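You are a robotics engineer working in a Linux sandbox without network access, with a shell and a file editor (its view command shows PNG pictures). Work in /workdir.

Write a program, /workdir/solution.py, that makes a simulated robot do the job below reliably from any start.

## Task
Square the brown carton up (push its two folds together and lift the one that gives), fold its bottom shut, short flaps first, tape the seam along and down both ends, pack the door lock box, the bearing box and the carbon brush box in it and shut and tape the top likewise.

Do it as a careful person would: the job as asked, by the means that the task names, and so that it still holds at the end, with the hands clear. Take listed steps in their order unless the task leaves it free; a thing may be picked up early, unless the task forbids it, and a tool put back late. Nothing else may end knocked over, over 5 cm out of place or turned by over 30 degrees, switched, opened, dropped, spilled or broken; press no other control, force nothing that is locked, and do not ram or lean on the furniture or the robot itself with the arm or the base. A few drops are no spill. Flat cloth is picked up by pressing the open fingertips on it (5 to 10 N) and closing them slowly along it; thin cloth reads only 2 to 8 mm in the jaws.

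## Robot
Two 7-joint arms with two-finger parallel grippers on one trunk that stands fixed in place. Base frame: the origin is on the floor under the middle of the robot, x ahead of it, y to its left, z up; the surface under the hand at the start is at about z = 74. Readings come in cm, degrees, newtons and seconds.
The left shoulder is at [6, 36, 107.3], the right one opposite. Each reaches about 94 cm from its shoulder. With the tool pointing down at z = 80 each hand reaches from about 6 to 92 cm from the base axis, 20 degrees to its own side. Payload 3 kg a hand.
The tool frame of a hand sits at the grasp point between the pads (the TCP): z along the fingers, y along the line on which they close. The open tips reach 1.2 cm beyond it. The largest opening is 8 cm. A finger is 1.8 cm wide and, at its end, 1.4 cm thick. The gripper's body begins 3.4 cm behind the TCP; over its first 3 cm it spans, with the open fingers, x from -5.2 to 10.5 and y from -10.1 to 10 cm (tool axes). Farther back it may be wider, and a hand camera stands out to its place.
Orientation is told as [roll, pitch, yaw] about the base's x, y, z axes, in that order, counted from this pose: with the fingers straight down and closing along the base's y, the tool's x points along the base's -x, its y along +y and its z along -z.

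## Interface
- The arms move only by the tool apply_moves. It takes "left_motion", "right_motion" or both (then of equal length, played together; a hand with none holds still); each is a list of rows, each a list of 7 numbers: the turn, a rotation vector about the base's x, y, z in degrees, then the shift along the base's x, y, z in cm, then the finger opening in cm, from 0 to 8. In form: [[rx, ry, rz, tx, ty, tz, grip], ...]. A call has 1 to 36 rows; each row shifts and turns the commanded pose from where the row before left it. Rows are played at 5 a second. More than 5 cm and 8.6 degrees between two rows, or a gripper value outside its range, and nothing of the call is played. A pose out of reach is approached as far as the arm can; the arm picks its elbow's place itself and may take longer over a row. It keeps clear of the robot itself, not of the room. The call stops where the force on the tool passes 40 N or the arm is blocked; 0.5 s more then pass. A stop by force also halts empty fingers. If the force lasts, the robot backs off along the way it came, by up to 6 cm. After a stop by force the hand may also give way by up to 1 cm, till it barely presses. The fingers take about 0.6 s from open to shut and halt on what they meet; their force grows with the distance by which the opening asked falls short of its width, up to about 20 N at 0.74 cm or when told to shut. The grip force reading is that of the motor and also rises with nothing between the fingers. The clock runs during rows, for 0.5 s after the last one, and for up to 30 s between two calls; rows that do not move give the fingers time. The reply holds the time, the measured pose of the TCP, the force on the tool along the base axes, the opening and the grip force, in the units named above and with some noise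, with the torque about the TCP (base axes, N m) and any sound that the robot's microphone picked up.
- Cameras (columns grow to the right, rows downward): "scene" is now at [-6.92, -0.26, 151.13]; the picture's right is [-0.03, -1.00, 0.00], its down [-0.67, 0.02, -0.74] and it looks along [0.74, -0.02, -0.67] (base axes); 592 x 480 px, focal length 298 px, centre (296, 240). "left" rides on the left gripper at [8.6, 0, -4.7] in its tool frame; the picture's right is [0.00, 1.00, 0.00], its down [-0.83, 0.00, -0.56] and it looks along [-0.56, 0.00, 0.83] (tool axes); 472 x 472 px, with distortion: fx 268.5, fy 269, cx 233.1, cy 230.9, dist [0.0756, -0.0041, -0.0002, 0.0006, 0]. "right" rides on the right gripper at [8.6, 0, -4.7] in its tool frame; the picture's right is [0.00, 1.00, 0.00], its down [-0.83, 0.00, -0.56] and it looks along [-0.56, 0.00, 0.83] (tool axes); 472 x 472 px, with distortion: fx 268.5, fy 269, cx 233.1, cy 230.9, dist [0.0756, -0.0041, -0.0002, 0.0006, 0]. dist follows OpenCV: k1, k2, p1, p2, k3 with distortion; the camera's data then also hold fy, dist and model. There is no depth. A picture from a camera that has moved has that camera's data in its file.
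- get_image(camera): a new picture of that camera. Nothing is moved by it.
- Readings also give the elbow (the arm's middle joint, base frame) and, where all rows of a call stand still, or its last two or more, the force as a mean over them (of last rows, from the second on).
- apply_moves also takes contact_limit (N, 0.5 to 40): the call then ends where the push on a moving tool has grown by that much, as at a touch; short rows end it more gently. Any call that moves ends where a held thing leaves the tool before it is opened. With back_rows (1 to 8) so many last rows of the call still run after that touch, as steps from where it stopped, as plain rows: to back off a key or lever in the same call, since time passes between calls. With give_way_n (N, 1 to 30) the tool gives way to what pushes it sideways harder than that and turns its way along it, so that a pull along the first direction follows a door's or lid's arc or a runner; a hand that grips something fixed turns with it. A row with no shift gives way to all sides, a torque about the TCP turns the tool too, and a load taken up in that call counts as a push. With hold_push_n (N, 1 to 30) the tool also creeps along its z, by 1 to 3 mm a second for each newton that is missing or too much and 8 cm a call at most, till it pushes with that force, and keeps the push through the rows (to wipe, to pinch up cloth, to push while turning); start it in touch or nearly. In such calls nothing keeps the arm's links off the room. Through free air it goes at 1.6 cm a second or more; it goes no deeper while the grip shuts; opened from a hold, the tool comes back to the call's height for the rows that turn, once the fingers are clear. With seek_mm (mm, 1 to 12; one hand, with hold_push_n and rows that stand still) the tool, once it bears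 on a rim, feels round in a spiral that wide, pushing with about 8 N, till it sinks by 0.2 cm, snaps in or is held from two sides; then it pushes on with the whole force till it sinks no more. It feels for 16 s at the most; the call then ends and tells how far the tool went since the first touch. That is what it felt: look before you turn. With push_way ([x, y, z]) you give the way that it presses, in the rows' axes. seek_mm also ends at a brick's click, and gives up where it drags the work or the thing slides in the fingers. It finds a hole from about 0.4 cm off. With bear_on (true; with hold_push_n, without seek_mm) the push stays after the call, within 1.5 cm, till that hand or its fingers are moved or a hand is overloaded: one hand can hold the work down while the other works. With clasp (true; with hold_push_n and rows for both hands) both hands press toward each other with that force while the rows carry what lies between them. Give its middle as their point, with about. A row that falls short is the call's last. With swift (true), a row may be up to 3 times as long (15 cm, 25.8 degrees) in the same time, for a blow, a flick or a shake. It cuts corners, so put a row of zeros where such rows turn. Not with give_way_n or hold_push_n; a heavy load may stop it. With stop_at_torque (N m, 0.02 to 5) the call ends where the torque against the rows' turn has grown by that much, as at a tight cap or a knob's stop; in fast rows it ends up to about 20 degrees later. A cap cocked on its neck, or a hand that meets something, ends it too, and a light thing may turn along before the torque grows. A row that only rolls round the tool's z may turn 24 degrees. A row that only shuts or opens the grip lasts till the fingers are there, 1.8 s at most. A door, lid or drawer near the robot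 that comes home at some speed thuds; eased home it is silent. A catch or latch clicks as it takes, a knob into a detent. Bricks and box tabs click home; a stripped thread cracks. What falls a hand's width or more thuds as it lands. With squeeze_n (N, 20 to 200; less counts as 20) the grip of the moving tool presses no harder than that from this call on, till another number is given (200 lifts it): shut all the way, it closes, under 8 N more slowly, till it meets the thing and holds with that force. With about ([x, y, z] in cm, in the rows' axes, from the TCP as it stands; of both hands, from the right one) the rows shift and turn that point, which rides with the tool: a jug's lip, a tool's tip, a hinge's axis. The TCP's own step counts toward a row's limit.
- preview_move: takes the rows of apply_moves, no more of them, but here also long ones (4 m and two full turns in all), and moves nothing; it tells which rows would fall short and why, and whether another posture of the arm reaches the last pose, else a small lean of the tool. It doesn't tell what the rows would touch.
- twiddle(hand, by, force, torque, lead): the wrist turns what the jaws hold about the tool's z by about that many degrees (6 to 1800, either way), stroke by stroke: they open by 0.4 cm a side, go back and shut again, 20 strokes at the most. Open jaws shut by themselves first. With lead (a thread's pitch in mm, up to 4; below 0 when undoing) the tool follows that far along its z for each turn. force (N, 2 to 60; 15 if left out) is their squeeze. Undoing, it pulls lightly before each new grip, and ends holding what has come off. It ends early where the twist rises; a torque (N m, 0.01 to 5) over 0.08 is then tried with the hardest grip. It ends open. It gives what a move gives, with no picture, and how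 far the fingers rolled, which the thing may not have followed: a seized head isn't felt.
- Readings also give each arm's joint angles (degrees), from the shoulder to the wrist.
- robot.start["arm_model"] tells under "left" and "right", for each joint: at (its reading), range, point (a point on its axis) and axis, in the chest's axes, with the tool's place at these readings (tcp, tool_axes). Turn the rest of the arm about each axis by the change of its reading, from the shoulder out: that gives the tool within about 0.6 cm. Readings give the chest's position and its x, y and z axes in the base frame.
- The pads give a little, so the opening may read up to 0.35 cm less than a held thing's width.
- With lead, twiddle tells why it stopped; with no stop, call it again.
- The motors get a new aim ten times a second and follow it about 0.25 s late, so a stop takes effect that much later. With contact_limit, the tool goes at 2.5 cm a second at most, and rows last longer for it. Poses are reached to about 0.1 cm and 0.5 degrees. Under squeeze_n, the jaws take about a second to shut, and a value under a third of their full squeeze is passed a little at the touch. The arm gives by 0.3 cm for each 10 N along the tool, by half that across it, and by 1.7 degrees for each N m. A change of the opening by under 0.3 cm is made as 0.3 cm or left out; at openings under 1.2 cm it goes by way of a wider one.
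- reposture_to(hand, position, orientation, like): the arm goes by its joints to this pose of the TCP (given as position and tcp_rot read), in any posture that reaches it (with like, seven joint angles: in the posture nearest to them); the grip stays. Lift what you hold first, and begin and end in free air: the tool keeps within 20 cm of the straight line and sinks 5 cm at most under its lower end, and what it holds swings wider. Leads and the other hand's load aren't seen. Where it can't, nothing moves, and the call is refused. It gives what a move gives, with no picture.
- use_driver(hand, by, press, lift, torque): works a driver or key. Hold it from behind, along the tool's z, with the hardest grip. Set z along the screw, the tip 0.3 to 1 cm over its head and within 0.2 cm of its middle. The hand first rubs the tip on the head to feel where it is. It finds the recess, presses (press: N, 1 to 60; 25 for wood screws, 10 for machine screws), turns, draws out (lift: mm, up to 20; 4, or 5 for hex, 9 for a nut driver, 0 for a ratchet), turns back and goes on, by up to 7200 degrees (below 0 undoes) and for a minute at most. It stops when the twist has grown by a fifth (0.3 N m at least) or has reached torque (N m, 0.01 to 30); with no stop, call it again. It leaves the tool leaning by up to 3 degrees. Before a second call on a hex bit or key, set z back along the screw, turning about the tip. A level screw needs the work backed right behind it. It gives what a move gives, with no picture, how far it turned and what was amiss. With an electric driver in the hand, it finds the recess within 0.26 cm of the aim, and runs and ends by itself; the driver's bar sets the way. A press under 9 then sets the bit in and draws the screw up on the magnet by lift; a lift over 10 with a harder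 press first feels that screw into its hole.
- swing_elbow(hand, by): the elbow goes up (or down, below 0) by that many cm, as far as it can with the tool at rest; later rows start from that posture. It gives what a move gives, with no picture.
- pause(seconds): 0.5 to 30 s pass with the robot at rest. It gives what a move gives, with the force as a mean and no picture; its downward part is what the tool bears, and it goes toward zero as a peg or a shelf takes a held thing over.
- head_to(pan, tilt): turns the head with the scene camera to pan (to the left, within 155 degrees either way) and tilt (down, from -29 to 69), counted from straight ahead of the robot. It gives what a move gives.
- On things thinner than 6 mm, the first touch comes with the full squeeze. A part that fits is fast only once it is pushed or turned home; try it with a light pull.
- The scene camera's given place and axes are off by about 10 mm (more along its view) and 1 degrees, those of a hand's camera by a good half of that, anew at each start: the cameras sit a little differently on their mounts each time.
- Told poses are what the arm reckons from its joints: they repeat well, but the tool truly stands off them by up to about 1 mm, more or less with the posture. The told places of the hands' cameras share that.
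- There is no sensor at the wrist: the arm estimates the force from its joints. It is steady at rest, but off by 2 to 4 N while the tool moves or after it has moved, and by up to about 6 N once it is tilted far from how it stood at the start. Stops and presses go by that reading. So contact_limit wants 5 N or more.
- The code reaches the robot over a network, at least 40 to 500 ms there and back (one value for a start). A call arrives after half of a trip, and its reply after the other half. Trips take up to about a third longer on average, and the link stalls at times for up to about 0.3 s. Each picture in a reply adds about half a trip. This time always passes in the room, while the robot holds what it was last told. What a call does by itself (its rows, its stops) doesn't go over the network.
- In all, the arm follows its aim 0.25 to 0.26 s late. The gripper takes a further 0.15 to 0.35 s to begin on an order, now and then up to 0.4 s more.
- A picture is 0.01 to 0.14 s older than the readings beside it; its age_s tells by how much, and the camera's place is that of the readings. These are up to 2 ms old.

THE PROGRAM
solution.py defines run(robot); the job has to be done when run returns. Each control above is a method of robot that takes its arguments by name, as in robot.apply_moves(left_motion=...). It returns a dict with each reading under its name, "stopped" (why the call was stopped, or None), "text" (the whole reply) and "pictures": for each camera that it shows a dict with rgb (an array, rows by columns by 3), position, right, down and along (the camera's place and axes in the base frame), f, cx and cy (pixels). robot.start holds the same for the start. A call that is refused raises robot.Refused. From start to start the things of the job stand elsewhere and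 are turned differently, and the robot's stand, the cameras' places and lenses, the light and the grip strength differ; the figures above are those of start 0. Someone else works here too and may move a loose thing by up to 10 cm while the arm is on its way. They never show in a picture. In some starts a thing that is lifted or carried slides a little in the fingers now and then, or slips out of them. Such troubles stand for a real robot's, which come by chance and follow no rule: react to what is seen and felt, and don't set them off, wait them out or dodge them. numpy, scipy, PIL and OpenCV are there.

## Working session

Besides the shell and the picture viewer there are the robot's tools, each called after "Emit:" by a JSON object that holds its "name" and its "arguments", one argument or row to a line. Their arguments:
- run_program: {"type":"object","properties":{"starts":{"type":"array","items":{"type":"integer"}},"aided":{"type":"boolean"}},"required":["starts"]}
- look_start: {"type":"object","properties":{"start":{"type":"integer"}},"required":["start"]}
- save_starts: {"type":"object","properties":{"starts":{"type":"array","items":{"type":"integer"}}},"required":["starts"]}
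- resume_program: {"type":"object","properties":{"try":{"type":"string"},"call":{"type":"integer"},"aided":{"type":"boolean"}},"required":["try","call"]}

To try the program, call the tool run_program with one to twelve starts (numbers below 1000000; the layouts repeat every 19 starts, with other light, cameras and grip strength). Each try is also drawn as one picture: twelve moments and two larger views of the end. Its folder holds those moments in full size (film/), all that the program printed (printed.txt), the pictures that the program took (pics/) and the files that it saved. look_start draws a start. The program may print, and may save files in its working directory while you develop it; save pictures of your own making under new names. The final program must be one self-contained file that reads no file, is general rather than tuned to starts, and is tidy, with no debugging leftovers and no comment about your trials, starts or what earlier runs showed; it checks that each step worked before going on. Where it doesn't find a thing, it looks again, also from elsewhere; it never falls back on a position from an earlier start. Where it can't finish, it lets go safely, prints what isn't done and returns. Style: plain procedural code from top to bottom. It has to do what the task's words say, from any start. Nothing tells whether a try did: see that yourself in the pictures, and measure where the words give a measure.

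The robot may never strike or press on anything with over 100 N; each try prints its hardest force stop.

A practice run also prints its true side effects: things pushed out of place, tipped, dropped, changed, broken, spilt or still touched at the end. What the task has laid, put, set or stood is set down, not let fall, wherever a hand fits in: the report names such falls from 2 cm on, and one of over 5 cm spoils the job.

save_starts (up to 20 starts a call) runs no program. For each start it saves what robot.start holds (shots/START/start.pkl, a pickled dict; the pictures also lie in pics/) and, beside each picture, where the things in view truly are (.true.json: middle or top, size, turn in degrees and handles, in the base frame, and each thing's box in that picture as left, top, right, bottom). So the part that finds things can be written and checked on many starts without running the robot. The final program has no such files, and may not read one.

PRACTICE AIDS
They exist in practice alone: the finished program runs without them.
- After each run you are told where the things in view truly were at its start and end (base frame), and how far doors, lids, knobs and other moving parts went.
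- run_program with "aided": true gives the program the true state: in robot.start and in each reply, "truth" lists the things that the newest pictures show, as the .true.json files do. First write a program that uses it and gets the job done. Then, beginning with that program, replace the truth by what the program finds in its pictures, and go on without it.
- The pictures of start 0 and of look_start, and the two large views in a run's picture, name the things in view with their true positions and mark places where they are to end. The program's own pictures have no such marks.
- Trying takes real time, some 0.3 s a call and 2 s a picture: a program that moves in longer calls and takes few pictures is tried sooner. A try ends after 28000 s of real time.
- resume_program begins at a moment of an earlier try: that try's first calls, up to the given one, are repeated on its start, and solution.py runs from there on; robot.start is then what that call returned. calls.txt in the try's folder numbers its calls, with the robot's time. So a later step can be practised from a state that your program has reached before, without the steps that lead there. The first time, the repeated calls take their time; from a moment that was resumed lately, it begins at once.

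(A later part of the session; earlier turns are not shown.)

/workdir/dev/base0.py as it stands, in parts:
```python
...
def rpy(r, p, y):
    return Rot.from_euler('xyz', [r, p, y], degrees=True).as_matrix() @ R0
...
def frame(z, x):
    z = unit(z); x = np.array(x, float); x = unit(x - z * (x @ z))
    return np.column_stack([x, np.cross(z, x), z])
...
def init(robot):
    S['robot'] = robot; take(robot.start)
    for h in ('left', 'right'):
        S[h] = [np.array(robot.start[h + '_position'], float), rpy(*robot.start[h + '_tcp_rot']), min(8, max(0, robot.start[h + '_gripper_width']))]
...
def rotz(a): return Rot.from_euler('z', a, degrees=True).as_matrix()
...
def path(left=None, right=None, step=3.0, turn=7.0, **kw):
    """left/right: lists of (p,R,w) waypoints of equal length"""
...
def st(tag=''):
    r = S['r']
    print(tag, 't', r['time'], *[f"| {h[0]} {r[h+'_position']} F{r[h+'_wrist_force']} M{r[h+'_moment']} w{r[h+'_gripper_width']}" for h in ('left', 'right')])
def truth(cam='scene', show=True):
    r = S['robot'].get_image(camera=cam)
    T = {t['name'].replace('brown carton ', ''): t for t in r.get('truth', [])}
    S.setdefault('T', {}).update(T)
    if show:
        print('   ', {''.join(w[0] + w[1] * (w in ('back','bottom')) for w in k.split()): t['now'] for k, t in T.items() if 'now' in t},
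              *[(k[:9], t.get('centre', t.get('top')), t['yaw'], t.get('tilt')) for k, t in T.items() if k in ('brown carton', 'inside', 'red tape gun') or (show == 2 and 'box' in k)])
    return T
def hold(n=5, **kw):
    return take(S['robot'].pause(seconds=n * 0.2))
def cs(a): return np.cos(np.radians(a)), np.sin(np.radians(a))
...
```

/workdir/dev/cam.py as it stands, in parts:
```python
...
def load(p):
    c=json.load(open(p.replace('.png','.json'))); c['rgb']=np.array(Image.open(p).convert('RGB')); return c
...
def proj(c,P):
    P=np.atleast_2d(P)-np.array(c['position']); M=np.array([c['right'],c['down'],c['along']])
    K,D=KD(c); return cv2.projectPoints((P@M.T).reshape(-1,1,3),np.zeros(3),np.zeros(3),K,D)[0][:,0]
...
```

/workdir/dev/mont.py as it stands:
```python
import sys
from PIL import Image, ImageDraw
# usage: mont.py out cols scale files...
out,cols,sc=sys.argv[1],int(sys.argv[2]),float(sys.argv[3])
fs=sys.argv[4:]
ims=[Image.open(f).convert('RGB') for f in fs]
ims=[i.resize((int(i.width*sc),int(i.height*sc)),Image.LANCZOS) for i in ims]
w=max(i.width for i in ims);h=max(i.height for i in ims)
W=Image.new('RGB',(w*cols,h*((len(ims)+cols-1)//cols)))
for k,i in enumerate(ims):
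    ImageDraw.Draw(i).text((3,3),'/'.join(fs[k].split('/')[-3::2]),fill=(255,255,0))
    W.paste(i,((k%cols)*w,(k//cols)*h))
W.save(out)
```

```bash
cd /workdir; python3 -c "
import json
for s in (0,):
    for t in json.load(open(f'shots/{s}/pics/000_scene.true.json'))['things']: print(t)
" 2>&1 | cut -c1-520; cat runs/029_start7/printed.txt | tail -40 | cut -c1-400
```

```text
{'name': 'brown carton', 'centre': [72.6, -25.1, 74.2], 'size': [20.0, 10.1, 0.4], 'yaw': -67.0, 'tilt': 0, 'foot_top_z': [74.0, 74.3]}
{'name': 'door lock box', 'centre': [61.1, -6.4, 76.0], 'size': [9.2, 5.2, 4.0], 'yaw': 73.0, 'tilt': 0, 'foot_top_z': [74.0, 78.0], 'box': [297, 260, 328, 285]}
{'name': 'brown carton inside', 'top': [68.5, -26.8, 81.3], 'size': [18.8, 12.8], 'yaw': -67.0}
{'name': 'bearing box', 'centre': [73.2, -2.5, 75.0], 'size': [5.2, 5.2, 2.0], 'yaw': 52.0, 'tilt': 0, 'foot_top_z': [74.0, 76.0], 'box': [290, 241, 309, 258]}
{'name': 'carbon brush box', 'centre': [78.8, 14.0, 75.3], 'size': [7.5, 4.0, 2.6], 'yaw': 53.0, 'tilt': 0, 'foot_top_z': [74.0, 76.6], 'box': [245, 230, 267, 248]}
{'name': 'brown carton left bottom flap', 'centre': [63.9, -25.5, 74.8], 'handles': [[62.2, -28.6, 74.9]], 'moves': 'turns', 'axis': [0.39, -0.92, 0.03], 'pivot': [67.2, -24.1, 74.8], 'now': 0.0, 'shut_open': [90.0, 0.0], 'box': [345, 256, 389, 282]}
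{'name': 'brown carton front bottom flap', 'centre': [64.7, -28.4, 74.2], 'handles': [[60.9, -26.5, 74.2]], 'moves': 'turns', 'axis': [-0.39, 0.92, 0.0], 'pivot': [68.0, -27.0, 74.2], 'now': 0.0, 'shut_open': [90.0, 0.0], 'box': [345, 257, 404, 284]}
{'name': 'brown carton back bottom flap', 'centre': [70.1, -41.3, 75.1], 'handles': [[68.9, -45.3, 75.1]], 'moves': 'turns', 'axis': [0.39, -0.92, 0.0], 'pivot': [73.4, -39.9, 75.1], 'now': 0.0, 'shut_open': [90.0, 0.0], 'box': [379, 242, 435, 270]}
{'name': 'brown carton left wall', 'centre': [71.5, -22.3, 74.8], 'moves': 'turns', 'axis': [-0.92, -0.39, 0.0], 'pivot': [74.2, -28.7, 74.9], 'now': 2.0, 'shut_open': [90.0, 0.0], 'box': [331, 239, 378, 268]}
{'name': 'brown carton back wall', 'centre': [78.1, -37.9, 75.1], 'moves': 'turns', 'axis': [-0.92, -0.39, 0.0], 'pivot': [82.0, -47.1, 74.9], 'now': 178.0, 'shut_open': [90.0, 0.0], 'box': [363, 226, 423, 257]}
{'name': 'brown carton left top flap', 'centre': [79.1, -19.1, 74.8], 'handles': [[81.6, -18.0, 74.8]], 'moves': 'turns', 'axis': [-0.39, 0.92, -0.03], 'pivot': [75.8, -20.5, 74.8], 'now': 0.0, 'shut_open': [90.0, 0.0], 'box': [323, 229, 363, 250]}
{'name': 'brown carton front top flap', 'centre': [80.6, -21.7, 74.2], 'handles': [[83.1, -20.6, 74.2]], 'moves': 'turns', 'axis': [0.39, -0.92, 0.0], 'pivot': [77.3, -23.1, 74.2], 'now': 0.0, 'shut_open': [90.0, 0.0]}
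{'name': 'brown carton back top flap', 'centre': [86.0, -34.6, 75.1], 'handles': [[88.6, -33.5, 75.1]], 'moves': 'turns', 'axis': [-0.39, 0.92, 0.0], 'pivot': [82.8, -36.0, 75.1], 'now': 0.0, 'shut_open': [90.0, 0.0], 'box': [354, 216, 404, 238]}
{'name': 'red tape gun', 'centre': [76.8, -58.2, 76.9], 'size': [30.7, 12.5, 5.8], 'yaw': -11.0, 'tilt': 0, 'foot_top_z': [74.0, 79.8], 'handles': [[67.3, -58.1, 76.9]], 'box': [427, 210, 467, 272]}
out t 387.1 | l [66.73, 4.68, 83.41] F[-1.9, -1.3, 5.6] M[-0.14, -0.16, -0.05] w7.99 | r [66.81, -28.61, 83.49] F[-0.5, 2.9, 5.5] M[0.23, 0.1, 0.09] w7.99
    {'ftf': -51.5, 'batf': -49.6, 'ltf': 0.0, 'rtf': 0.0, 'baw': 92.7, 'lw': 87.3, 'rw': 87.3, 'lbof': 89.9} ('brown car', [67.0, -20.7, 79.2], -180.0, 90) ('red tape ', [79.8, -60.8, 78.6], 23.0, 90)
[ 66.65 -13.5   79.2 ] -180.0
pinch t 401.2 | l [66.69, 16.05, 96.82] F[1.4, 0.0, 1.2] M[0.03, 0.1, -0.21] w7.96 | r [56.65, -13.67, 89.21] F[0.4, 1.3, -1.2] M[-0.21, 0.09, 0.01] w0.3
 t 405.7 | l [66.69, 16.05, 96.82] F[0.1, -1.6, 1.2] M[0.26, -0.03, -0.05] w7.96 | r [66.16, -18.28, 89.29] F[-1.5, 1.4, -2.5] M[-0.2, -0.11, 0.03] w0.3
    {'rtf': 0.1, 'ltf': 0.0, 'rw': 87.3, 'batf': -49.4, 'ftf': -51.4, 'baw': 92.7, 'rbof': 89.9, 'lw': 87.3, 'fbof': 90.2, 'lbof': 89.9} ('brown car', [73.8, -8.2, 79.2], -93.0, 90)
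[66.6  -8.15 79.2 ] -93.0
out t 416.2 | l [66.66, 11.39, 82.97] F[0.8, -2.2, 3.6] M[0.0, 0.07, 0.05] w7.99 | r [66.71, -27.95, 82.95] F[-1.0, 1.4, 2.5] M[0.14, 0.04, 0.14] w7.99
    {'rtf': -50.5, 'ltf': -50.6, 'rw': 87.3, 'lw': 87.3, 'batf': -49.3, 'ftf': -51.2, 'rbof': 89.9, 'lbof': 89.9, 'baw': 92.7, 'fbof': 90.2} ('brown car', [73.7, -8.1, 79.2], -93.0, 90) ('red tape ', [79.8, -60.8, 78.6], 23.0, 90)
[66.5  -8.05 79.2 ] -93.0
     {'left wall': [67.0, 2.1, 79.2], 'right wall': [66.0, -18.3, 79.2], 'back wall': [59.3, -8.0, 79.2], 'brown carton': [73.7, -8.1, 79.2]}
    {'ltf': -50.6, 'lw': 87.3, 'rtf': -50.5, 'batf': -49.3, 'lbof': 89.9, 'baw': 92.7, 'ftf': -51.2, 'rw': 87.3, 'babof': 90.0, 'fbof': 90.2, 'rbof': 89.9} ('brown car', [73.7, -8.1, 79.2], -93.0, 90) ('door lock', [64.1, 19.9, 76.0], 169.0, 0) ('inside', [66.5, -7.8, 74.8], -93.0, None) ('bearing b', [83.3, 24.3, 75.0], -155.0, 0) ('carbon br', [83.4, 8.0, 75.3], 49.0, 0)
```

View /workdir/runs/029_start7/pics/262_scene.png

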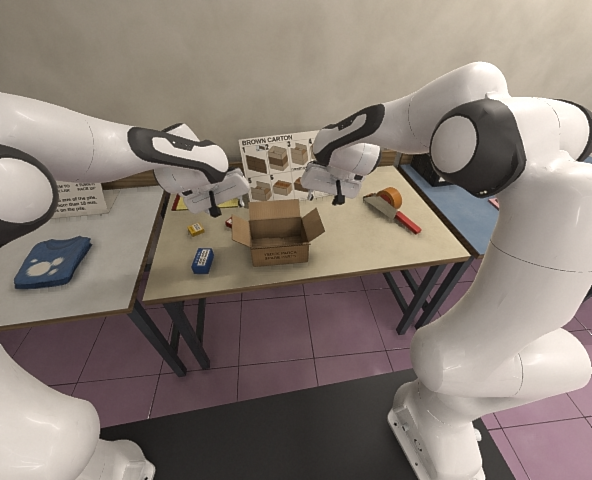

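```bash
cd /workdir; cat >> dev/s1.py <<'EOF'
def box_grip(c,a,h,along,down,pitch):
    u=rotz(a)@X
    R=frame(-Z*cs(pitch)[0]+u*cs(pitch)[1],u)
    return np.array([c[0],c[1],74+h-down])-u*along,R
def pack(c,a,h,along,down,pitch,w,goal,Rg):
    p,R=box_grip(c,a,h,along,down,pitch)
    path(left=[(p+Z*12,R,w),(p+Z*4,R,w)]);path(left=[(p,R,w)],step=1.5);hold(3);st('at')
    path(left=[(p,R,0)]);hold(5);st('grip')
    path(left=[(p+Z*3,R,0)],step=1);hold(5);st('lift');truth('left',2)
    q=p.copy();q[2]=98
    g=goal.copy();g[2]=98
    path(left=[(q,R,0),(g,Rg,0)]);path(left=[(goal+Z*3,Rg,0)],step=2);st('over');truth('left',2)
    path(left=[(goal,Rg,0)],step=0.3,contact_limit=6);st('down');truth('left',2);truth('scene',2)
    path(left=[(None,None,w)]);hold(3);truth('left',2)
    path(left=[(g,Rg,w)])
EOF
cat dev/base0.py dev/s1.py - > solution.py <<'EOF'
def run(robot):
    init(robot)
    c=np.array([66.5,-8.05,0]);Rg=rpy(0,0,-3);n=rotz(-3)@X
    pack([64.1,19.9],169,4.0,3.0,0.6,22,7.5,c+n*2.7+Z*80.3,Rg)
    pack([83.3,24.3],-155,2.0,0,0.3,0,7.5,c+n*1.2+Z*80.5,Rg)
    pack([83.4,8.0],-131,2.6,1.2,0.6,0,6.5,c+n*2.0+Z*82,Rg)
    truth('left',2)
EOF
```

```text
(no output)
```

Emit:
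{"name": "resume_program", "arguments": {
  "try": "runs/029_start7",
  "call": 207,
  "aided": true
}}

```text
start 7: the program ran to its end; ended at 521 s after 55 calls; force stops 0; side effects: none; picture: runs/030_start7/film.png
truly, at the start (base frame, cm): brown carton middle [66.0, -12.8, 74.2], turned -80.0 degrees; door lock box middle [64.7, 18.5, 76.0], turned 158.0 degrees; brown carton inside top [61.6, -13.6, 81.3], turned -80.0 degrees; bearing box middle [83.3, 24.3, 75.0], turned -155.0 degrees; carbon brush box middle [83.4, 8.0, 75.3], turned 49.0 degrees; brown carton back bottom flap middle [59.9, -28.1, 75.1], turned to 0.0 degrees (shut 90.0, open 0.0); brown carton back wall middle [68.4, -26.6, 75.1], turned to 178.0 degrees (shut 90.0, open 0.0); brown carton front bottom flap middle [57.5, -14.3, 74.2], turned to 0.0 degrees (shut 90.0, open 0.0); brown carton left bottom flap middle [57.4, -11.3, 74.8], turned to 0.0 degrees (shut 90.0, open 0.0); brown carton left wall middle [65.5, -9.8, 74.8], turned to 2.0 degrees (shut 90.0, open 0.0); brown carton back top flap middle [76.9, -25.1, 75.1], turned to 0.0 degrees (shut 90.0, open 0.0); brown carton front top flap middle [74.5, -11.3, 74.2], turned to 0.0 degrees (shut 90.0, open 0.0); brown carton left top flap middle [73.6, -8.4, 74.8], turned to 0.0 degrees (shut 90.0, open 0.0); red tape gun middle [81.4, -55.6, 76.9], turned 23.0 degrees
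truly, at the end (base frame, cm): brown carton middle [63.4, -22.1, 79.2], turned -109.0 degrees; door lock box middle [57.5, -20.3, 76.4], turned 160.0 degrees; brown carton inside top [56.7, -19.7, 74.8], turned -109.0 degrees; bearing box middle [57.6, -20.2, 79.4], turned 161.0 degrees; carbon brush box middle [83.4, 8.0, 75.3], turned 49.0 degrees; brown carton left top flap middle [60.7, -7.8, 86.2], turned to -50.6 degrees (shut 90.0, open 0.0); brown carton front top flap middle [66.1, -23.0, 86.5], turned to -51.5 degrees (shut 90.0, open 0.0); brown carton right top flap middle [52.5, -32.3, 86.2], turned to -50.3 degrees (shut 90.0, open 0.0); brown carton left wall middle [59.9, -10.4, 79.2], turned to 87.3 degrees (shut 90.0, open 0.0); brown carton back top flap middle [47.1, -17.1, 86.6], turned to -49.3 degrees (shut 90.0, open 0.0); brown carton left bottom flap middle [58.9, -13.8, 74.6], turned to 89.8 degrees (shut 90.0, open 0.0); brown carton right wall middle [53.2, -29.6, 79.2], turned to 87.3 degrees (shut 90.0, open 0.0); brown carton front bottom flap middle [60.1, -20.9, 74.2], turned to 90.1 degrees (shut 90.0, open 0.0); brown carton back wall middle [49.7, -18.0, 79.2], turned to 92.7 degrees (shut 90.0, open 0.0); brown carton back bottom flap middle [53.0, -19.1, 74.2], turned to 89.9 degrees (shut 90.0, open 0.0); brown carton right bottom flap middle [54.2, -26.2, 74.6], turned to 89.8 degrees (shut 90.0, open 0.0)
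truly, parts that move: brown carton back bottom flap turns from 90 (shut) to 0 (open) degrees: 0 at the start, 0 to 90 on the way, 89.9 at the end; brown carton back wall turns from 90 (shut) to 0 (open) degrees: 178 at the start, 92.7 to 178 on the way, 92.7 at the end; brown carton front bottom flap turns from 90 (shut) to 0 (open) degrees: 0 at the start, 0 to 90.2 on the way, 90.1 at the end; brown carton left bottom flap turns from 90 (shut) to 0 (open) degrees: 0 at the start, 0 to 89.9 on the way, 89.8 at the end; brown carton left wall turns from 90 (shut) to 0 (open) degrees: 2 at the start, 2 to 87.3 on the way, 87.3 at the end; brown carton back top flap turns from 90 (shut) to 0 (open) degrees: 0 at the start, -97.1 to 1.1 on the way, -49.3 at the end; brown carton front top flap turns from 90 (shut) to 0 (open) degrees: 0 at the start, -100.8 to 0.6 on the way, -51.5 at the end; brown carton left top flap turns from 90 (shut) to 0 (open) degrees: 0 at the start, -99.7 to 0 on the way, -50.6 at the end
n br', [83.4, 8.0, 75.3], 49.0, 0) ('red tape ', [79.8, -60.8, 78.6], 23.0, 90)
short left 22.83 [20.5, 74.8, 1.2, 26.9, -1.1, 78.4, 64.2]
over t 509.1 | l [68.54, -8.18, 85.14] F[1.8, 0.5, 1.9] M[0.07, 0.03, 0.11] w0.0 | r [55.12, -40.15, 104.88] F[-1.1, 1.0, 0.4] M[-0.09, 0.0, 0.0] w7.99
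    {'ltf': -50.5, 'lw': 87.3, 'ftf': -51.2, 'lbof': 89.8, 'fbof': 90.1, 'babof': 90.0, 'baw': 92.7, 'rtf': -50.4, 'batf': -49.4, 'rbof': 89.8, 'rw': 87.3} ('brown car', [64.9, -18.8, 79.2], -105.0, 90) ('door lock', [58.8, -17.5, 76.4], 165.0, 0) ('inside', [57.9, -16.9, 74.8], -105.0, None) ('bearing b', [58.9, -17.4, 79.4], 166.0, 0) ('carbon br', [83.4, 8.0, 75.3], 49.0, 0)
STOP stopped in row 6 (left hand): the force on the tool changed by as much as was asked; the commanded pose now lies on the row's line, as far along as the tool got
down t 512.0 | l [68.65, -8.03, 84.1] F[0.3, 1.4, 2.1] M[0.04, -0.14, -0.02] w0.0 | r [55.11, -40.15, 104.88] F[-1.0, 1.0, 0.5] M[-0.09, 0.0, 0.0] w7.99
    {'ltf': -60.6, 'lw': 87.3, 'ftf': -57.3, 'lbof': 89.8, 'fbof': 90.1, 'babof': 90.0, 'baw': 92.7, 'rtf': -50.3, 'batf': -49.4, 'rbof': 89.8, 'rw': 87.3} ('brown car', [64.8, -19.0, 79.2], -105.0, 90) ('door lock', [58.7, -17.7, 76.4], 164.0, 0) ('inside', [57.9, -17.1, 74.8], -105.0, None) ('bearing b', [58.8, -17.6, 79.4], 165.0, 0) ('carbon br', [83.4, 8.0, 75.3], 49.0, 0)
    {'ltf': -60.5, 'lw': 87.3, 'ftf': -57.1, 'lbof': 89.8, 'fbof': 90.1, 'babof': 89.9, 'baw': 92.7, 'rtf': -50.3, 'batf': -49.4, 'rbof': 89.8, 'rw': 87.3} ('brown car', [64.8, -19.0, 79.2], -105.0, 90) ('door lock', [58.7, -17.7, 76.4], 164.0, 0) ('inside', [57.9, -17.1, 74.8], -105.0, None) ('bearing b', [58.8, -17.6, 79.4], 165.0, 0) ('carbon br', [83.4, 8.0, 75.3], 49.0, 0)
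    {'ltf': -59.6, 'lw': 87.3, 'lbof': 89.8, 'ftf': -56.6, 'fbof': 90.1, 'rtf': -50.3, 'baw': 92.7, 'batf': -49.3, 'rbof': 89.8, 'rw': 87.3} ('brown car', [63.4, -22.1, 79.2], -109.0, 90) ('door lock', [57.5, -20.3, 76.4], 160.0, 0) ('inside', [56.7, -19.7, 74.8], -109.0, None) ('bearing b', [57.6, -20.2, 79.4], 161.0, 0) ('carbon br', [83.4, 8.0, 75.3], 49.0, 0)
    {'ltf': -50.6, 'ftf': -51.5, 'rtf': -50.3, 'lw': 87.3, 'batf': -49.3, 'lbof': 89.8, 'rw': 87.3, 'fbof': 90.1, 'baw': 92.7, 'babof': 89.9, 'rbof': 89.8} ('brown car', [63.4, -22.1, 79.2], -109.0, 90) ('door lock', [57.5, -20.3, 76.4], 160.0, 0) ('inside', [56.7, -19.7, 74.8], -109.0, None) ('bearing b', [57.6, -20.2, 79.4], 161.0, 0) ('carbon br', [83.4, 8.0, 75.3], 49.0, 0)
```

```bash
cd /workdir; cat runs/030_start7/printed.txt | sed -E "s/\{[^}]*\}//" | cut -c1-330; ls runs/030_start7/pics | grep png; python3 dev/mont.py /tmp/m.png 4 0.75 $(ls runs/030_start7/pics/*.png | head -12)
```

```text
at t 430.4 | l [67.0, 19.36, 77.4] F[1.6, -0.1, -0.6] M[0.13, 0.0, 0.01] w7.47 | r [55.11, -40.16, 104.88] F[-1.7, 1.0, -0.6] M[-0.11, -0.08, -0.03] w7.99
grip t 434.4 | l [67.0, 19.36, 77.41] F[1.3, 0.2, -0.9] M[0.15, 0.02, 0.01] w5.07 | r [55.11, -40.16, 104.88] F[-1.7, 1.0, -0.6] M[-0.12, -0.09, -0.05] w7.99
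lift t 437.9 | l [67.01, 19.37, 80.43] F[-0.1, 0.0, 0.3] M[0.06, -0.03, 0.12] w5.07 | r [55.12, -40.15, 104.88] F[-1.7, 1.0, -0.6] M[-0.09, -0.09, -0.03] w7.99
     ('brown car', [73.7, -8.1, 79.2], -93.0, 90) ('door lock', [64.1, 19.9, 79.0], 169.0, 0) ('bearing b', [83.3, 24.3, 75.0], -155.0, 0) ('carbon br', [83.4, 8.0, 75.3], 49.0, 0) ('red tape ', [79.8, -60.8, 78.6], 23.0, 90)
over t 445.5 | l [69.22, -8.28, 83.27] F[0.2, -1.7, 1.3] M[0.24, -0.03, -0.02] w5.07 | r [55.11, -40.15, 104.89] F[-0.9, 0.9, -1.0] M[-0.01, 0.04, 0.1] w7.99
     ('brown car', [73.7, -8.1, 79.2], -93.0, 90) ('door lock', [67.0, -8.1, 80.8], 177.0, 22) ('bearing b', [83.3, 24.3, 75.0], -155.0, 0) ('carbon br', [83.4, 8.0, 75.3], 49.0, 0)
down t 449.2 | l [69.24, -8.28, 80.45] F[-1.7, -2.0, 4.6] M[0.25, -0.27, 0.01] w5.07 | r [55.1, -40.16, 104.89] F[-0.8, 0.9, -1.1] M[0.0, 0.05, 0.1] w7.99
     ('brown car', [73.7, -8.1, 79.2], -93.0, 89) ('door lock', [67.0, -8.2, 78.0], 177.0, 22) ('inside', [66.5, -7.8, 74.8], -93.0, None) ('bearing b', [83.3, 24.3, 75.0], -155.0, 0) ('carbon br', [83.4, 8.0, 75.3], 49.0, 0)
     ('brown car', [73.7, -8.1, 79.2], -93.0, 89) ('door lock', [67.0, -8.1, 78.0], 177.0, 22) ('inside', [66.5, -7.8, 74.8], -93.0, None) ('bearing b', [83.3, 24.3, 75.0], -155.0, 0) ('carbon br', [83.4, 8.0, 75.3], 49.0, 0)
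     ('brown car', [73.8, -8.2, 79.2], -93.0, 90) ('door lock', [67.5, -8.2, 76.4], 177.0, 0) ('inside', [66.6, -7.8, 74.8], -93.0, None) ('bearing b', [83.3, 24.3, 75.0], -155.0, 0) ('carbon br', [83.4, 8.0, 75.3], 49.0, 0)
at t 464.5 | l [83.27, 24.29, 75.67] F[2.3, -1.0, 2.0] M[0.12, 0.07, 0.12] w7.47 | r [55.11, -40.16, 104.88] F[-0.6, 0.8, -0.6] M[-0.01, -0.05, 0.08] w7.99
grip t 468.6 | l [83.26, 24.29, 75.66] F[2.1, -0.9, 2.2] M[0.11, 0.09, 0.08] w5.18 | r [55.11, -40.16, 104.88] F[-0.6, 0.8, -0.7] M[-0.01, -0.06, 0.08] w7.99
lift t 472.2 | l [83.24, 24.29, 78.66] F[3.7, -0.6, -0.6] M[0.09, 0.15, -0.05] w5.18 | r [55.12, -40.16, 104.88] F[-0.9, 0.5, -0.2] M[0.03, -0.07, 0.06] w7.99
     ('brown car', [73.8, -8.2, 79.2], -93.0, 90) ('door lock', [67.5, -8.2, 76.4], 177.0, 0) ('bearing b', [83.2, 24.3, 78.0], -155.0, 0) ('carbon br', [83.4, 8.0, 75.3], 49.0, 0) ('red tape ', [79.8, -60.8, 78.6], 23.0, 90)
over t 480.4 | l [67.66, -8.06, 83.53] F[1.4, -0.8, -0.6] M[0.1, -0.02, -0.01] w5.18 | r [55.12, -40.16, 104.88] F[-0.2, 0.6, -0.3] M[0.02, 0.01, 0.01] w7.99
     ('brown car', [73.8, -8.2, 79.2], -93.0, 90) ('door lock', [67.5, -8.2, 76.4], 177.0, 0) ('inside', [66.6, -7.8, 74.8], -93.0, None) ('bearing b', [67.6, -8.1, 82.8], 177.0, 0) ('carbon br', [83.4, 8.0, 75.3], 49.0, 0)
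down t 484.1 | l [67.65, -8.13, 80.63] F[2.5, -2.6, 2.1] M[0.35, 0.37, 0.06] w5.18 | r [55.11, -40.15, 104.88] F[-0.3, 0.7, -0.2] M[0.0, 0.02, 0.01] w7.99
     ('brown car', [73.8, -8.2, 79.3], -93.0, 90) ('door lock', [67.5, -8.2, 76.4], 177.0, 0) ('inside', [66.6, -7.8, 74.8], -93.0, None) ('bearing b', [67.6, -8.1, 80.0], 177.0, 0) ('carbon br', [83.4, 8.0, 75.3], 49.0, 0)
     ('brown car', [73.8, -8.2, 79.3], -93.0, 90) ('door lock', [67.5, -8.2, 76.4], 177.0, 0) ('inside', [66.6, -7.8, 74.8], -93.0, None) ('bearing b', [67.6, -8.1, 80.0], 177.0, 0) ('carbon br', [83.4, 8.0, 75.3], 49.0, 0)
     ('brown car', [73.8, -8.2, 79.3], -93.0, 90) ('door lock', [67.5, -8.2, 76.4], 177.0, 0) ('inside', [66.6, -7.8, 74.8], -93.0, None) ('bearing b', [67.6, -8.1, 79.4], 177.0, 0) ('carbon br', [83.4, 8.0, 75.3], 49.0, 0) ('red tape ', [79.8, -60.8, 78.6], 23.0, 90)
short left 11.18 [21.4, 72.6, 3.0, 26.9, -2.8, 80.6, 61.2]
short left 12.74 [21.2, 72.8, 1.7, 29.4, -1.6, 78.0, 62.3]
at t 497.0 | l [80.89, 6.12, 87.97] F[0.1, -0.4, -0.9] M[-0.07, -0.09, -0.09] w6.47 | r [55.11, -40.16, 104.88] F[-1.1, 1.5, -0.9] M[-0.09, -0.11, 0.05] w7.99
short left 11.05 [20.9, 74.3, 1.6, 29.0, -1.5, 76.8, 63.0]
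grip t 500.7 | l [81.12, 6.58, 86.36] F[-0.1, -0.4, 0.3] M[0.13, -0.08, 0.13] w0.0 | r [55.12, -40.15, 104.88] F[-1.1, 1.2, -0.4] M[-0.09, -0.06, 0.05] w7.99
short left 7.46 [20.7, 75.2, 1.5, 28.5, -1.4, 76.4, 63.6]
lift t 504.1 | l [81.25, 6.9, 85.55] F[-0.1, -1.6, 0.8] M[0.14, 0.03, -0.02] w0.0 | r [55.11, -40.16, 104.88] F[-1.2, 1.2, -0.4] M[-0.11, -0.04, 0.05] w7.99
     ('brown car', [73.7, -8.2, 79.2], -93.0, 90) ('bearing b', [67.6, -8.1, 79.4], 177.0, 0) ('carbon br', [83.4, 8.0, 75.3], 49.0, 0) ('red tape ', [79.8, -60.8, 78.6], 23.0, 90)
short left 22.83 [20.5, 74.8, 1.2, 26.9, -1.1, 78.4, 64.2]
over t 509.1 | l [68.54, -8.18, 85.14] F[1.8, 0.5, 1.9] M[0.07, 0.03, 0.11] w0.0 | r [55.12, -40.15, 104.88] F[-1.1, 1.0, 0.4] M[-0.09, 0.0, 0.0] w7.99
     ('brown car', [64.9, -18.8, 79.2], -105.0, 90) ('door lock', [58.8, -17.5, 76.4], 165.0, 0) ('inside', [57.9, -16.9, 74.8], -105.0, None) ('bearing b', [58.9, -17.4, 79.4], 166.0, 0) ('carbon br', [83.4, 8.0, 75.3], 49.0, 0)
STOP stopped in row 6 (left hand): the force on the tool changed by as much as was asked; the commanded pose now lies on the row's line, as far along as the tool got
down t 512.0 | l [68.65, -8.03, 84.1] F[0.3, 1.4, 2.1] M[0.04, -0.14, -0.02] w0.0 | r [55.11, -40.15, 104.88] F[-1.0, 1.0, 0.5] M[-0.09, 0.0, 0.0] w7.99
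     ('brown car', [64.8, -19.0, 79.2], -105.0, 90) ('door lock', [58.7, -17.7, 76.4], 164.0, 0) ('inside', [57.9, -17.1, 74.8], -105.0, None) ('bearing b', [58.8, -17.6, 79.4], 165.0, 0) ('carbon br', [83.4, 8.0, 75.3], 49.0, 0)
     ('brown car', [64.8, -19.0, 79.2], -105.0, 90) ('door lock', [58.7, -17.7, 76.4], 164.0, 0) ('inside', [57.9, -17.1, 74.8], -105.0, None) ('bearing b', [58.8, -17.6, 79.4], 165.0, 0) ('carbon br', [83.4, 8.0, 75.3], 49.0, 0)
     ('brown car', [63.4, -22.1, 79.2], -109.0, 90) ('door lock', [57.5, -20.3, 76.4], 160.0, 0) ('inside', [56.7, -19.7, 74.8], -109.0, None) ('bearing b', [57.6, -20.2, 79.4], 161.0, 0) ('carbon br', [83.4, 8.0, 75.3], 49.0, 0)
     ('brown car', [63.4, -22.1, 79.2], -109.0, 90) ('door lock', [57.5, -20.3, 76.4], 160.0, 0) ('inside', [56.7, -19.7, 74.8], -109.0, None) ('bearing b', [57.6, -20.2, 79.4], 161.0, 0) ('carbon br', [83.4, 8.0, 75.3], 49.0, 0)
267_left.png
275_left.png
279_left.png
281_left.png
282_scene.png
285_left.png
294_left.png
298_left.png
300_left.png
301_scene.png
304_left.png
313_left.png
316_left.png
319_left.png
320_scene.png
323_left.png
325_left.png
```

View /tmp/m.png

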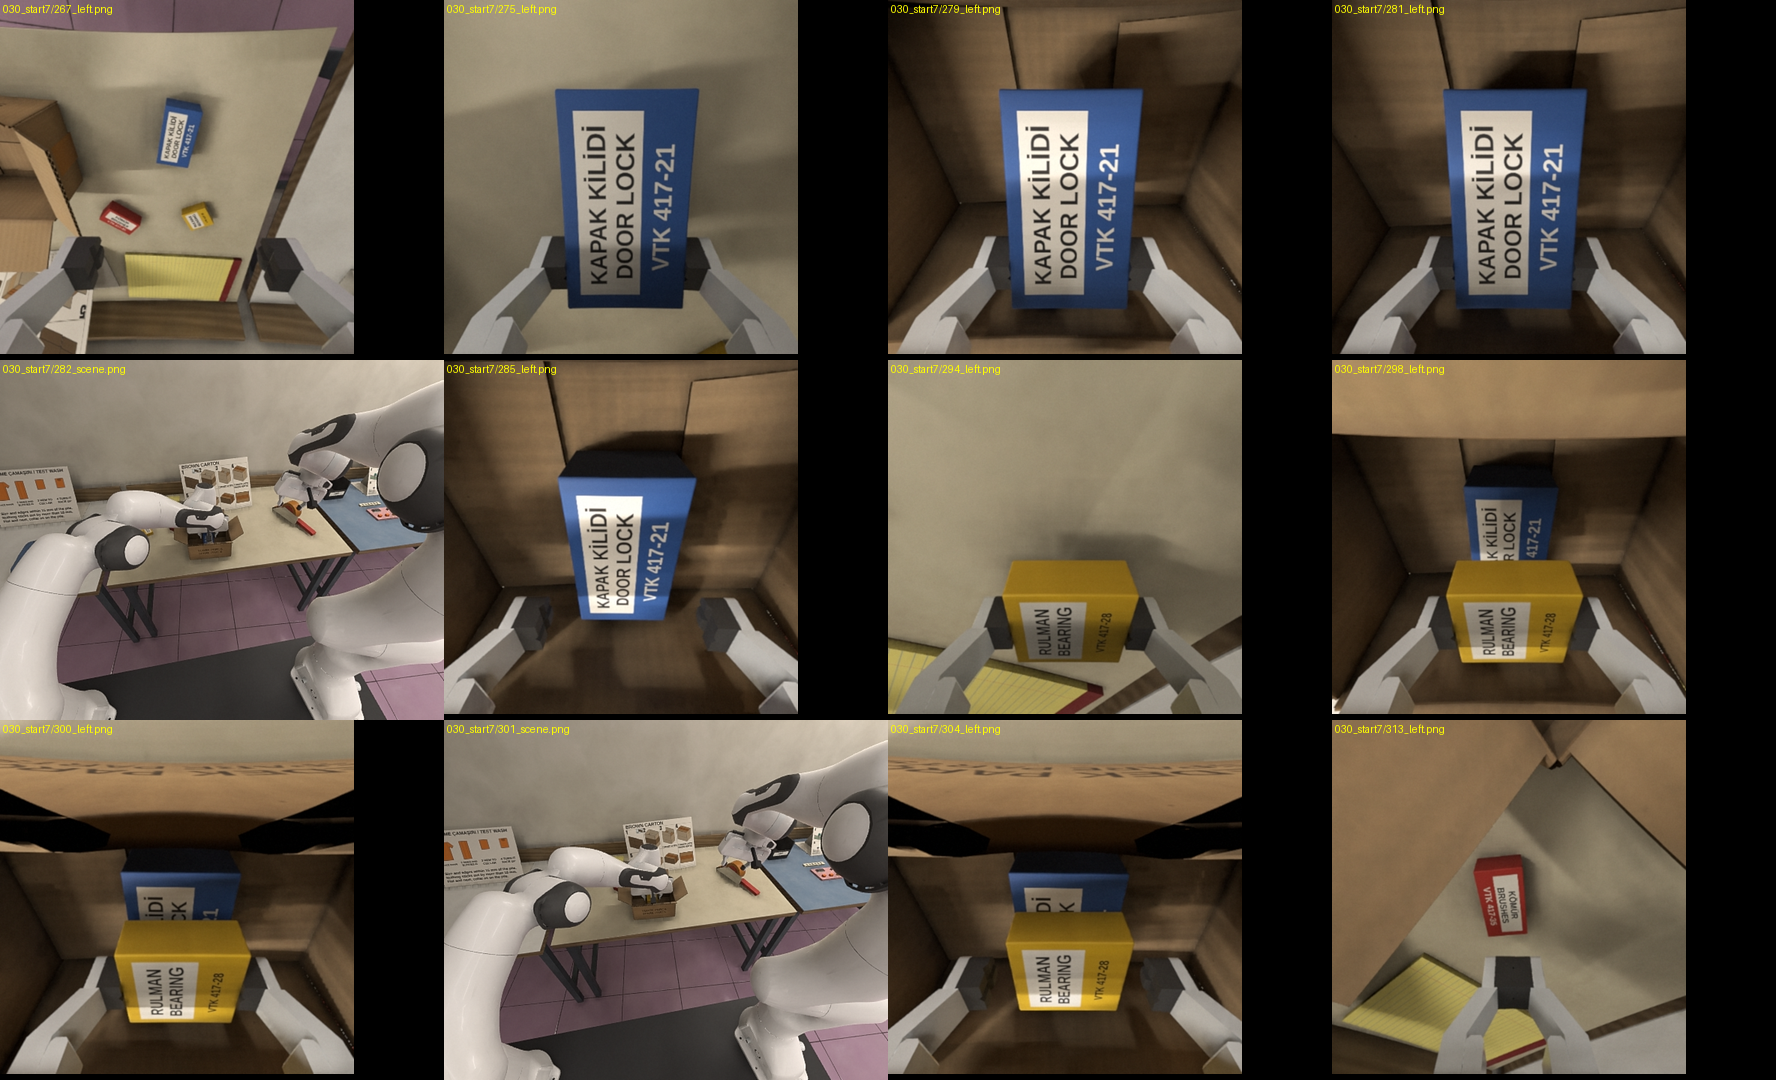

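```bash
cd /workdir; cat > dev/lay.py <<'EOF'
import json,glob,numpy as np,cv2,sys
sys.path.insert(0,'dev'); import cam
def things(s):
    T={}
    for f in glob.glob(f'/workdir/shots/{s}/pics/*.true.json'):
        for t in json.load(open(f))['things']: T[t['name']]=t
    return T
if __name__=='__main__':
  tiles=[]
  for s in range(19):
    T=things(s)
    g=lambda k:(tuple(T[k]['centre'][:2]),T[k]['yaw']) if k in T else None
    d=lambda k:'%.0f'%np.hypot(T[k]['centre'][0]-6,T[k]['centre'][1]-36) if k in T else '-'
    print(s,g('brown carton'),'|',g('door lock box'),g('bearing box'),g('carbon brush box'),[d(k) for k in('door lock box','bearing box','carbon brush box')],'|',g('red tape gun'))
    c=cam.load(f'shots/{s}/pics/000_scene.png')
    xs=np.arange(115,40,-0.4);ys=np.arange(55,-100,-0.4)
    P=np.stack([*np.meshgrid(xs,ys,indexing='ij'),np.full((len(xs),len(ys)),74.)],-1).reshape(-1,3)
    uv=cam.proj(c,P).reshape(len(xs),len(ys),2).astype(np.float32)
    im=cv2.remap(c['rgb'],uv[...,0],uv[...,1],cv2.INTER_LINEAR)
    px=lambda x,y:(int((55-y)/0.4),int((115-x)/0.4))
    def rect(c,a,x0,x1,y0,y1,col):
        u=np.array([np.cos(np.radians(a)),np.sin(np.radians(a))]);v=np.array([-u[1],u[0]])
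        cv2.polylines(im,[np.array([px(*(np.array(c[:2])+u*x+v*y)) for x,y in((x0,y0),(x1,y0),(x1,y1),(x0,y1))])],True,col,1)
    for k,t in T.items():
        if k=='brown carton': rect(t['centre'],t['yaw'],-10,24,-12.15,12.15,(255,255,0))
        elif 'box' in k or 'gun' in k: rect(t['centre'],t['yaw'],-t['size'][0]/2,t['size'][0]/2,-t['size'][1]/2,t['size'][1]/2,(0,255,0))
    for y in (-40,0,40): cv2.line(im,px(40,y),px(45,y),(255,0,255))
    cv2.circle(im,px(6,36),200,(0,255,255));cv2.circle(im,px(6,-36),200,(0,255,255))
    cv2.putText(im,str(s),(5,18),0,0.6,(255,255,255),2);tiles.append(im)
  tiles.append(tiles[0]*0)
  cv2.imwrite('/tmp/m.png',np.vstack([np.hstack(tiles[i:i+4]) for i in range(0,20,4)])[...,::-1])
EOF
python3 dev/lay.py
```

```text
0 ((72.6, -25.1), -67.0) | ((61.1, -6.4), 73.0) ((73.2, -2.5), 52.0) ((78.8, 14.0), 53.0) ['70', '77', '76'] | ((76.8, -58.2), -11.0)
1 ((74.6, -22.9), -88.0) | ((69.8, 0.4), 147.0) ((81.5, -4.0), 77.0) ((77.6, 13.4), -85.0) ['73', '85', '75'] | None
2 None | ((65.0, 3.3), -115.0) ((81.3, 19.5), 3.0) ((67.5, 20.8), -14.0) ['67', '77', '63'] | ((81.9, -47.8), 11.0)
3 ((73.6, -24.6), -72.0) | ((66.7, -6.9), 143.0) ((67.5, 18.9), 105.0) ((67.4, 3.8), -87.0) ['74', '64', '69'] | ((70.5, -57.0), 12.0)
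4 ((70.7, -15.9), -77.0) | ((88.6, 17.1), -175.0) ((70.7, 2.6), -35.0) ((67.9, 17.3), -140.0) ['85', '73', '65'] | None
5 ((70.8, -10.7), -115.0) | ((79.1, 7.8), -43.0) ((64.3, 28.7), -26.0) ((75.6, 26.7), 100.0) ['78', '59', '70'] | ((70.9, -47.4), 0.0)
6 ((78.5, -23.9), -103.0) | ((70.8, 2.7), -47.0) ((84.4, -1.2), -13.0) ((73.6, 17.4), -16.0) ['73', '87', '70'] | None
7 ((66.0, -12.8), -80.0) | ((64.7, 18.5), 158.0) ((83.3, 24.3), -155.0) ((83.4, 8.0), 49.0) ['61', '78', '82'] | ((81.4, -55.6), 23.0)
8 ((64.2, -8.7), -100.0) | ((59.4, 23.7), -119.0) ((82.6, 18.4), 117.0) ((72.6, 14.9), 25.0) ['55', '79', '70'] | None
9 ((68.9, -8.9), -98.0) | ((67.8, 23.6), 27.0) ((79.7, 5.8), 174.0) ((67.4, 11.9), -132.0) ['63', '80', '66'] | ((86.1, -55.5), -7.0)
10 ((71.9, -15.2), -78.0) | ((76.0, 19.3), -92.0) ((75.4, 6.1), 15.0) ((86.0, 3.8), 80.0) ['72', '76', '86'] | None
11 ((67.9, -20.1), -48.0) | ((59.2, 9.2), -82.0) ((76.4, 11.0), 64.0) ((65.0, 22.1), -9.0) ['60', '75', '61'] | ((79.9, -57.8), 18.0)
12 ((70.3, -5.8), -105.0) | ((78.6, 14.2), -178.0) ((71.2, 21.2), -96.0) ((71.3, 34.7), 18.0) ['76', '67', '65'] | ((72.9, -44.6), 10.0)
13 ((68.4, -7.2), -89.0) | ((60.4, 18.7), -15.0) ((76.6, 14.8), 44.0) ((83.6, 31.3), -51.0) ['57', '74', '78'] | ((78.4, -40.1), 24.0)
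14 ((69.6, -15.4), -66.0) | ((80.2, 3.8), 89.0) ((55.7, 16.5), 96.0) ((65.2, 5.6), -100.0) ['81', '53', '67'] | None
15 None | ((78.6, 14.5), -93.0) ((56.9, 5.0), -28.0) ((73.2, 26.8), -133.0) ['76', '60', '68'] | ((79.4, -49.4), 4.0)
16 ((69.6, -18.4), -50.0) | ((62.8, -0.7), -179.0) ((73.0, -0.2), 3.0) ((67.3, 14.2), -37.0) ['68', '76', '65'] | ((82.0, -59.4), 15.0)
17 ((75.6, -16.2), -123.0) | ((68.1, 13.5), -76.0) ((65.8, 1.3), -97.0) ((87.4, 8.9), 104.0) ['66', '69', '86'] | ((84.7, -47.7), 36.0)
18 ((74.1, -21.1), -103.0) | ((78.8, -1.9), -66.0) ((64.4, 15.0), 71.0) ((58.7, -0.1), 49.0) ['82', '62', '64'] | ((72.9, -64.6), 10.0)
```

View /tmp/m.png

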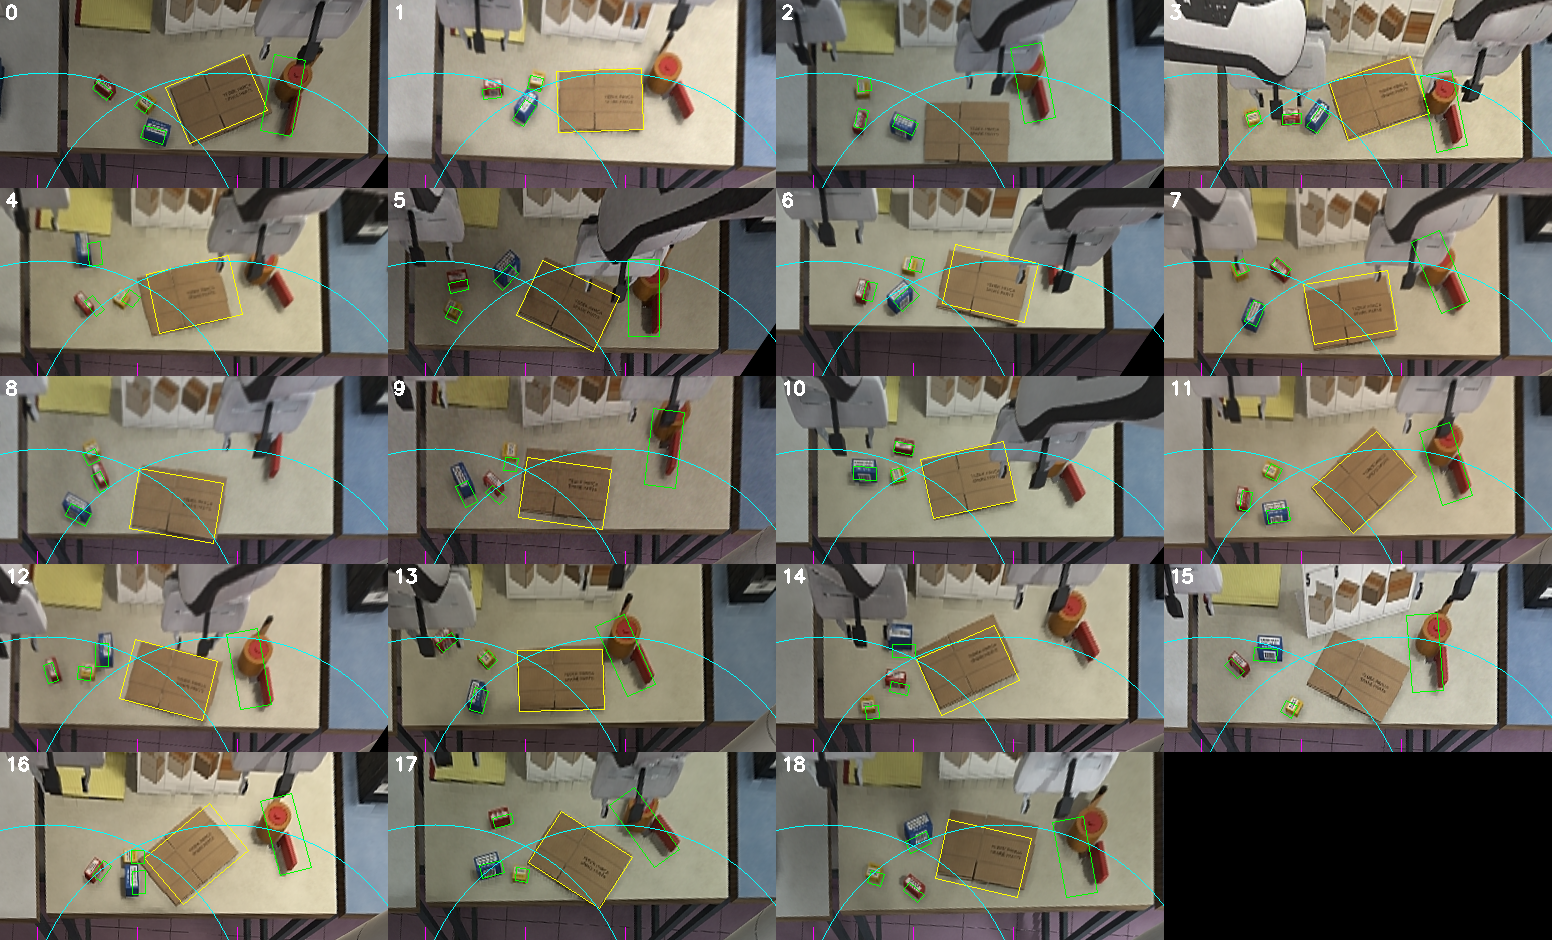

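```bash
cd /workdir; python3 -c "
import sys; sys.path.insert(0,'dev')
from lay import *
for s in range(19):
    T=things(s); print(s,T.get('red tape gun'))
"; python3 - <<'EOF'
import cv2,numpy as np,sys
sys.path.insert(0,'/workdir/dev'); import cam
t=[]
for s in (8,9,2,4,6,10,1,14):
    c=cam.load(f'/workdir/shots/{s}/pics/000_scene.png')
    u,v=cam.proj(c,[[78,-55,76]])[0].astype(int)
    t.append(cv2.resize(c['rgb'][v-60:v+60,u-60:u+60],None,fx=3,fy=3,interpolation=cv2.INTER_CUBIC))
cv2.imwrite('/tmp/m.png',np.vstack([np.hstack(t[:4]),np.hstack(t[4:])])[...,::-1])
EOF
```

```text
0 {'name': 'red tape gun', 'centre': [76.8, -58.2, 76.9], 'size': [30.7, 12.5, 5.8], 'yaw': -11.0, 'tilt': 0, 'foot_top_z': [74.0, 79.8], 'handles': [[67.3, -58.1, 76.9]]}
1 None
2 {'name': 'red tape gun', 'centre': [81.9, -47.8, 76.9], 'size': [30.7, 12.5, 5.8], 'yaw': 11.0, 'tilt': 0, 'foot_top_z': [74.0, 79.8], 'handles': [[73.1, -51.3, 76.9]]}
3 {'name': 'red tape gun', 'centre': [70.5, -57.0, 76.9], 'size': [30.7, 12.5, 5.8], 'yaw': 12.0, 'tilt': 0, 'foot_top_z': [74.0, 79.8], 'handles': [[61.7, -60.6, 76.9]]}
4 None
5 {'name': 'red tape gun', 'centre': [70.9, -47.4, 76.9], 'size': [30.7, 12.5, 5.8], 'yaw': 0.0, 'tilt': 0, 'foot_top_z': [74.0, 79.8], 'handles': [[61.5, -49.2, 76.9]]}
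6 None
7 {'name': 'red tape gun', 'centre': [81.4, -55.6, 76.9], 'size': [30.7, 12.5, 5.8], 'yaw': 23.0, 'tilt': 0, 'foot_top_z': [74.0, 79.8], 'handles': [[73.4, -60.8, 76.9]]}
8 None
9 {'name': 'red tape gun', 'centre': [86.1, -55.5, 76.9], 'size': [30.7, 12.5, 5.8], 'yaw': -7.0, 'tilt': 0, 'foot_top_z': [74.0, 79.8], 'handles': [[76.6, -56.1, 76.9]]}
10 None
11 {'name': 'red tape gun', 'centre': [79.9, -57.8, 76.9], 'size': [30.7, 12.5, 5.8], 'yaw': 18.0, 'tilt': 0, 'foot_top_z': [74.0, 79.8], 'handles': [[71.5, -62.3, 76.9]]}
12 {'name': 'red tape gun', 'centre': [72.9, -44.6, 76.9], 'size': [30.7, 12.5, 5.8], 'yaw': 10.0, 'tilt': 0, 'foot_top_z': [74.0, 79.8], 'handles': [[64.0, -48.0, 76.9]]}
13 {'name': 'red tape gun', 'centre': [78.4, -40.1, 76.9], 'size': [30.7, 12.5, 5.8], 'yaw': 24.0, 'tilt': 0, 'foot_top_z': [74.0, 79.8], 'handles': [[70.6, -45.4, 76.9]]}
14 None
15 {'name': 'red tape gun', 'centre': [79.4, -49.4, 76.9], 'size': [30.7, 12.5, 5.8], 'yaw': 4.0, 'tilt': 0, 'foot_top_z': [74.0, 79.8], 'handles': [[70.2, -51.8, 76.9]]}
16 {'name': 'red tape gun', 'centre': [82.0, -59.4, 76.9], 'size': [30.7, 12.5, 5.8], 'yaw': 15.0, 'tilt': 0, 'foot_top_z': [74.0, 79.8], 'handles': [[73.4, -63.5, 76.9]]}
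17 {'name': 'red tape gun', 'centre': [84.7, -47.7, 76.9], 'size': [30.7, 12.5, 5.8], 'yaw': 36.0, 'tilt': 0, 'foot_top_z': [74.0, 79.8], 'handles': [[78.2, -54.6, 76.9]]}
18 {'name': 'red tape gun', 'centre': [72.9, -64.6, 76.9], 'size': [30.7, 12.5, 5.8], 'yaw': 10.0, 'tilt': 0, 'foot_top_z': [74.0, 79.8], 'handles': [[64.0, -68.0, 76.9]]}
```

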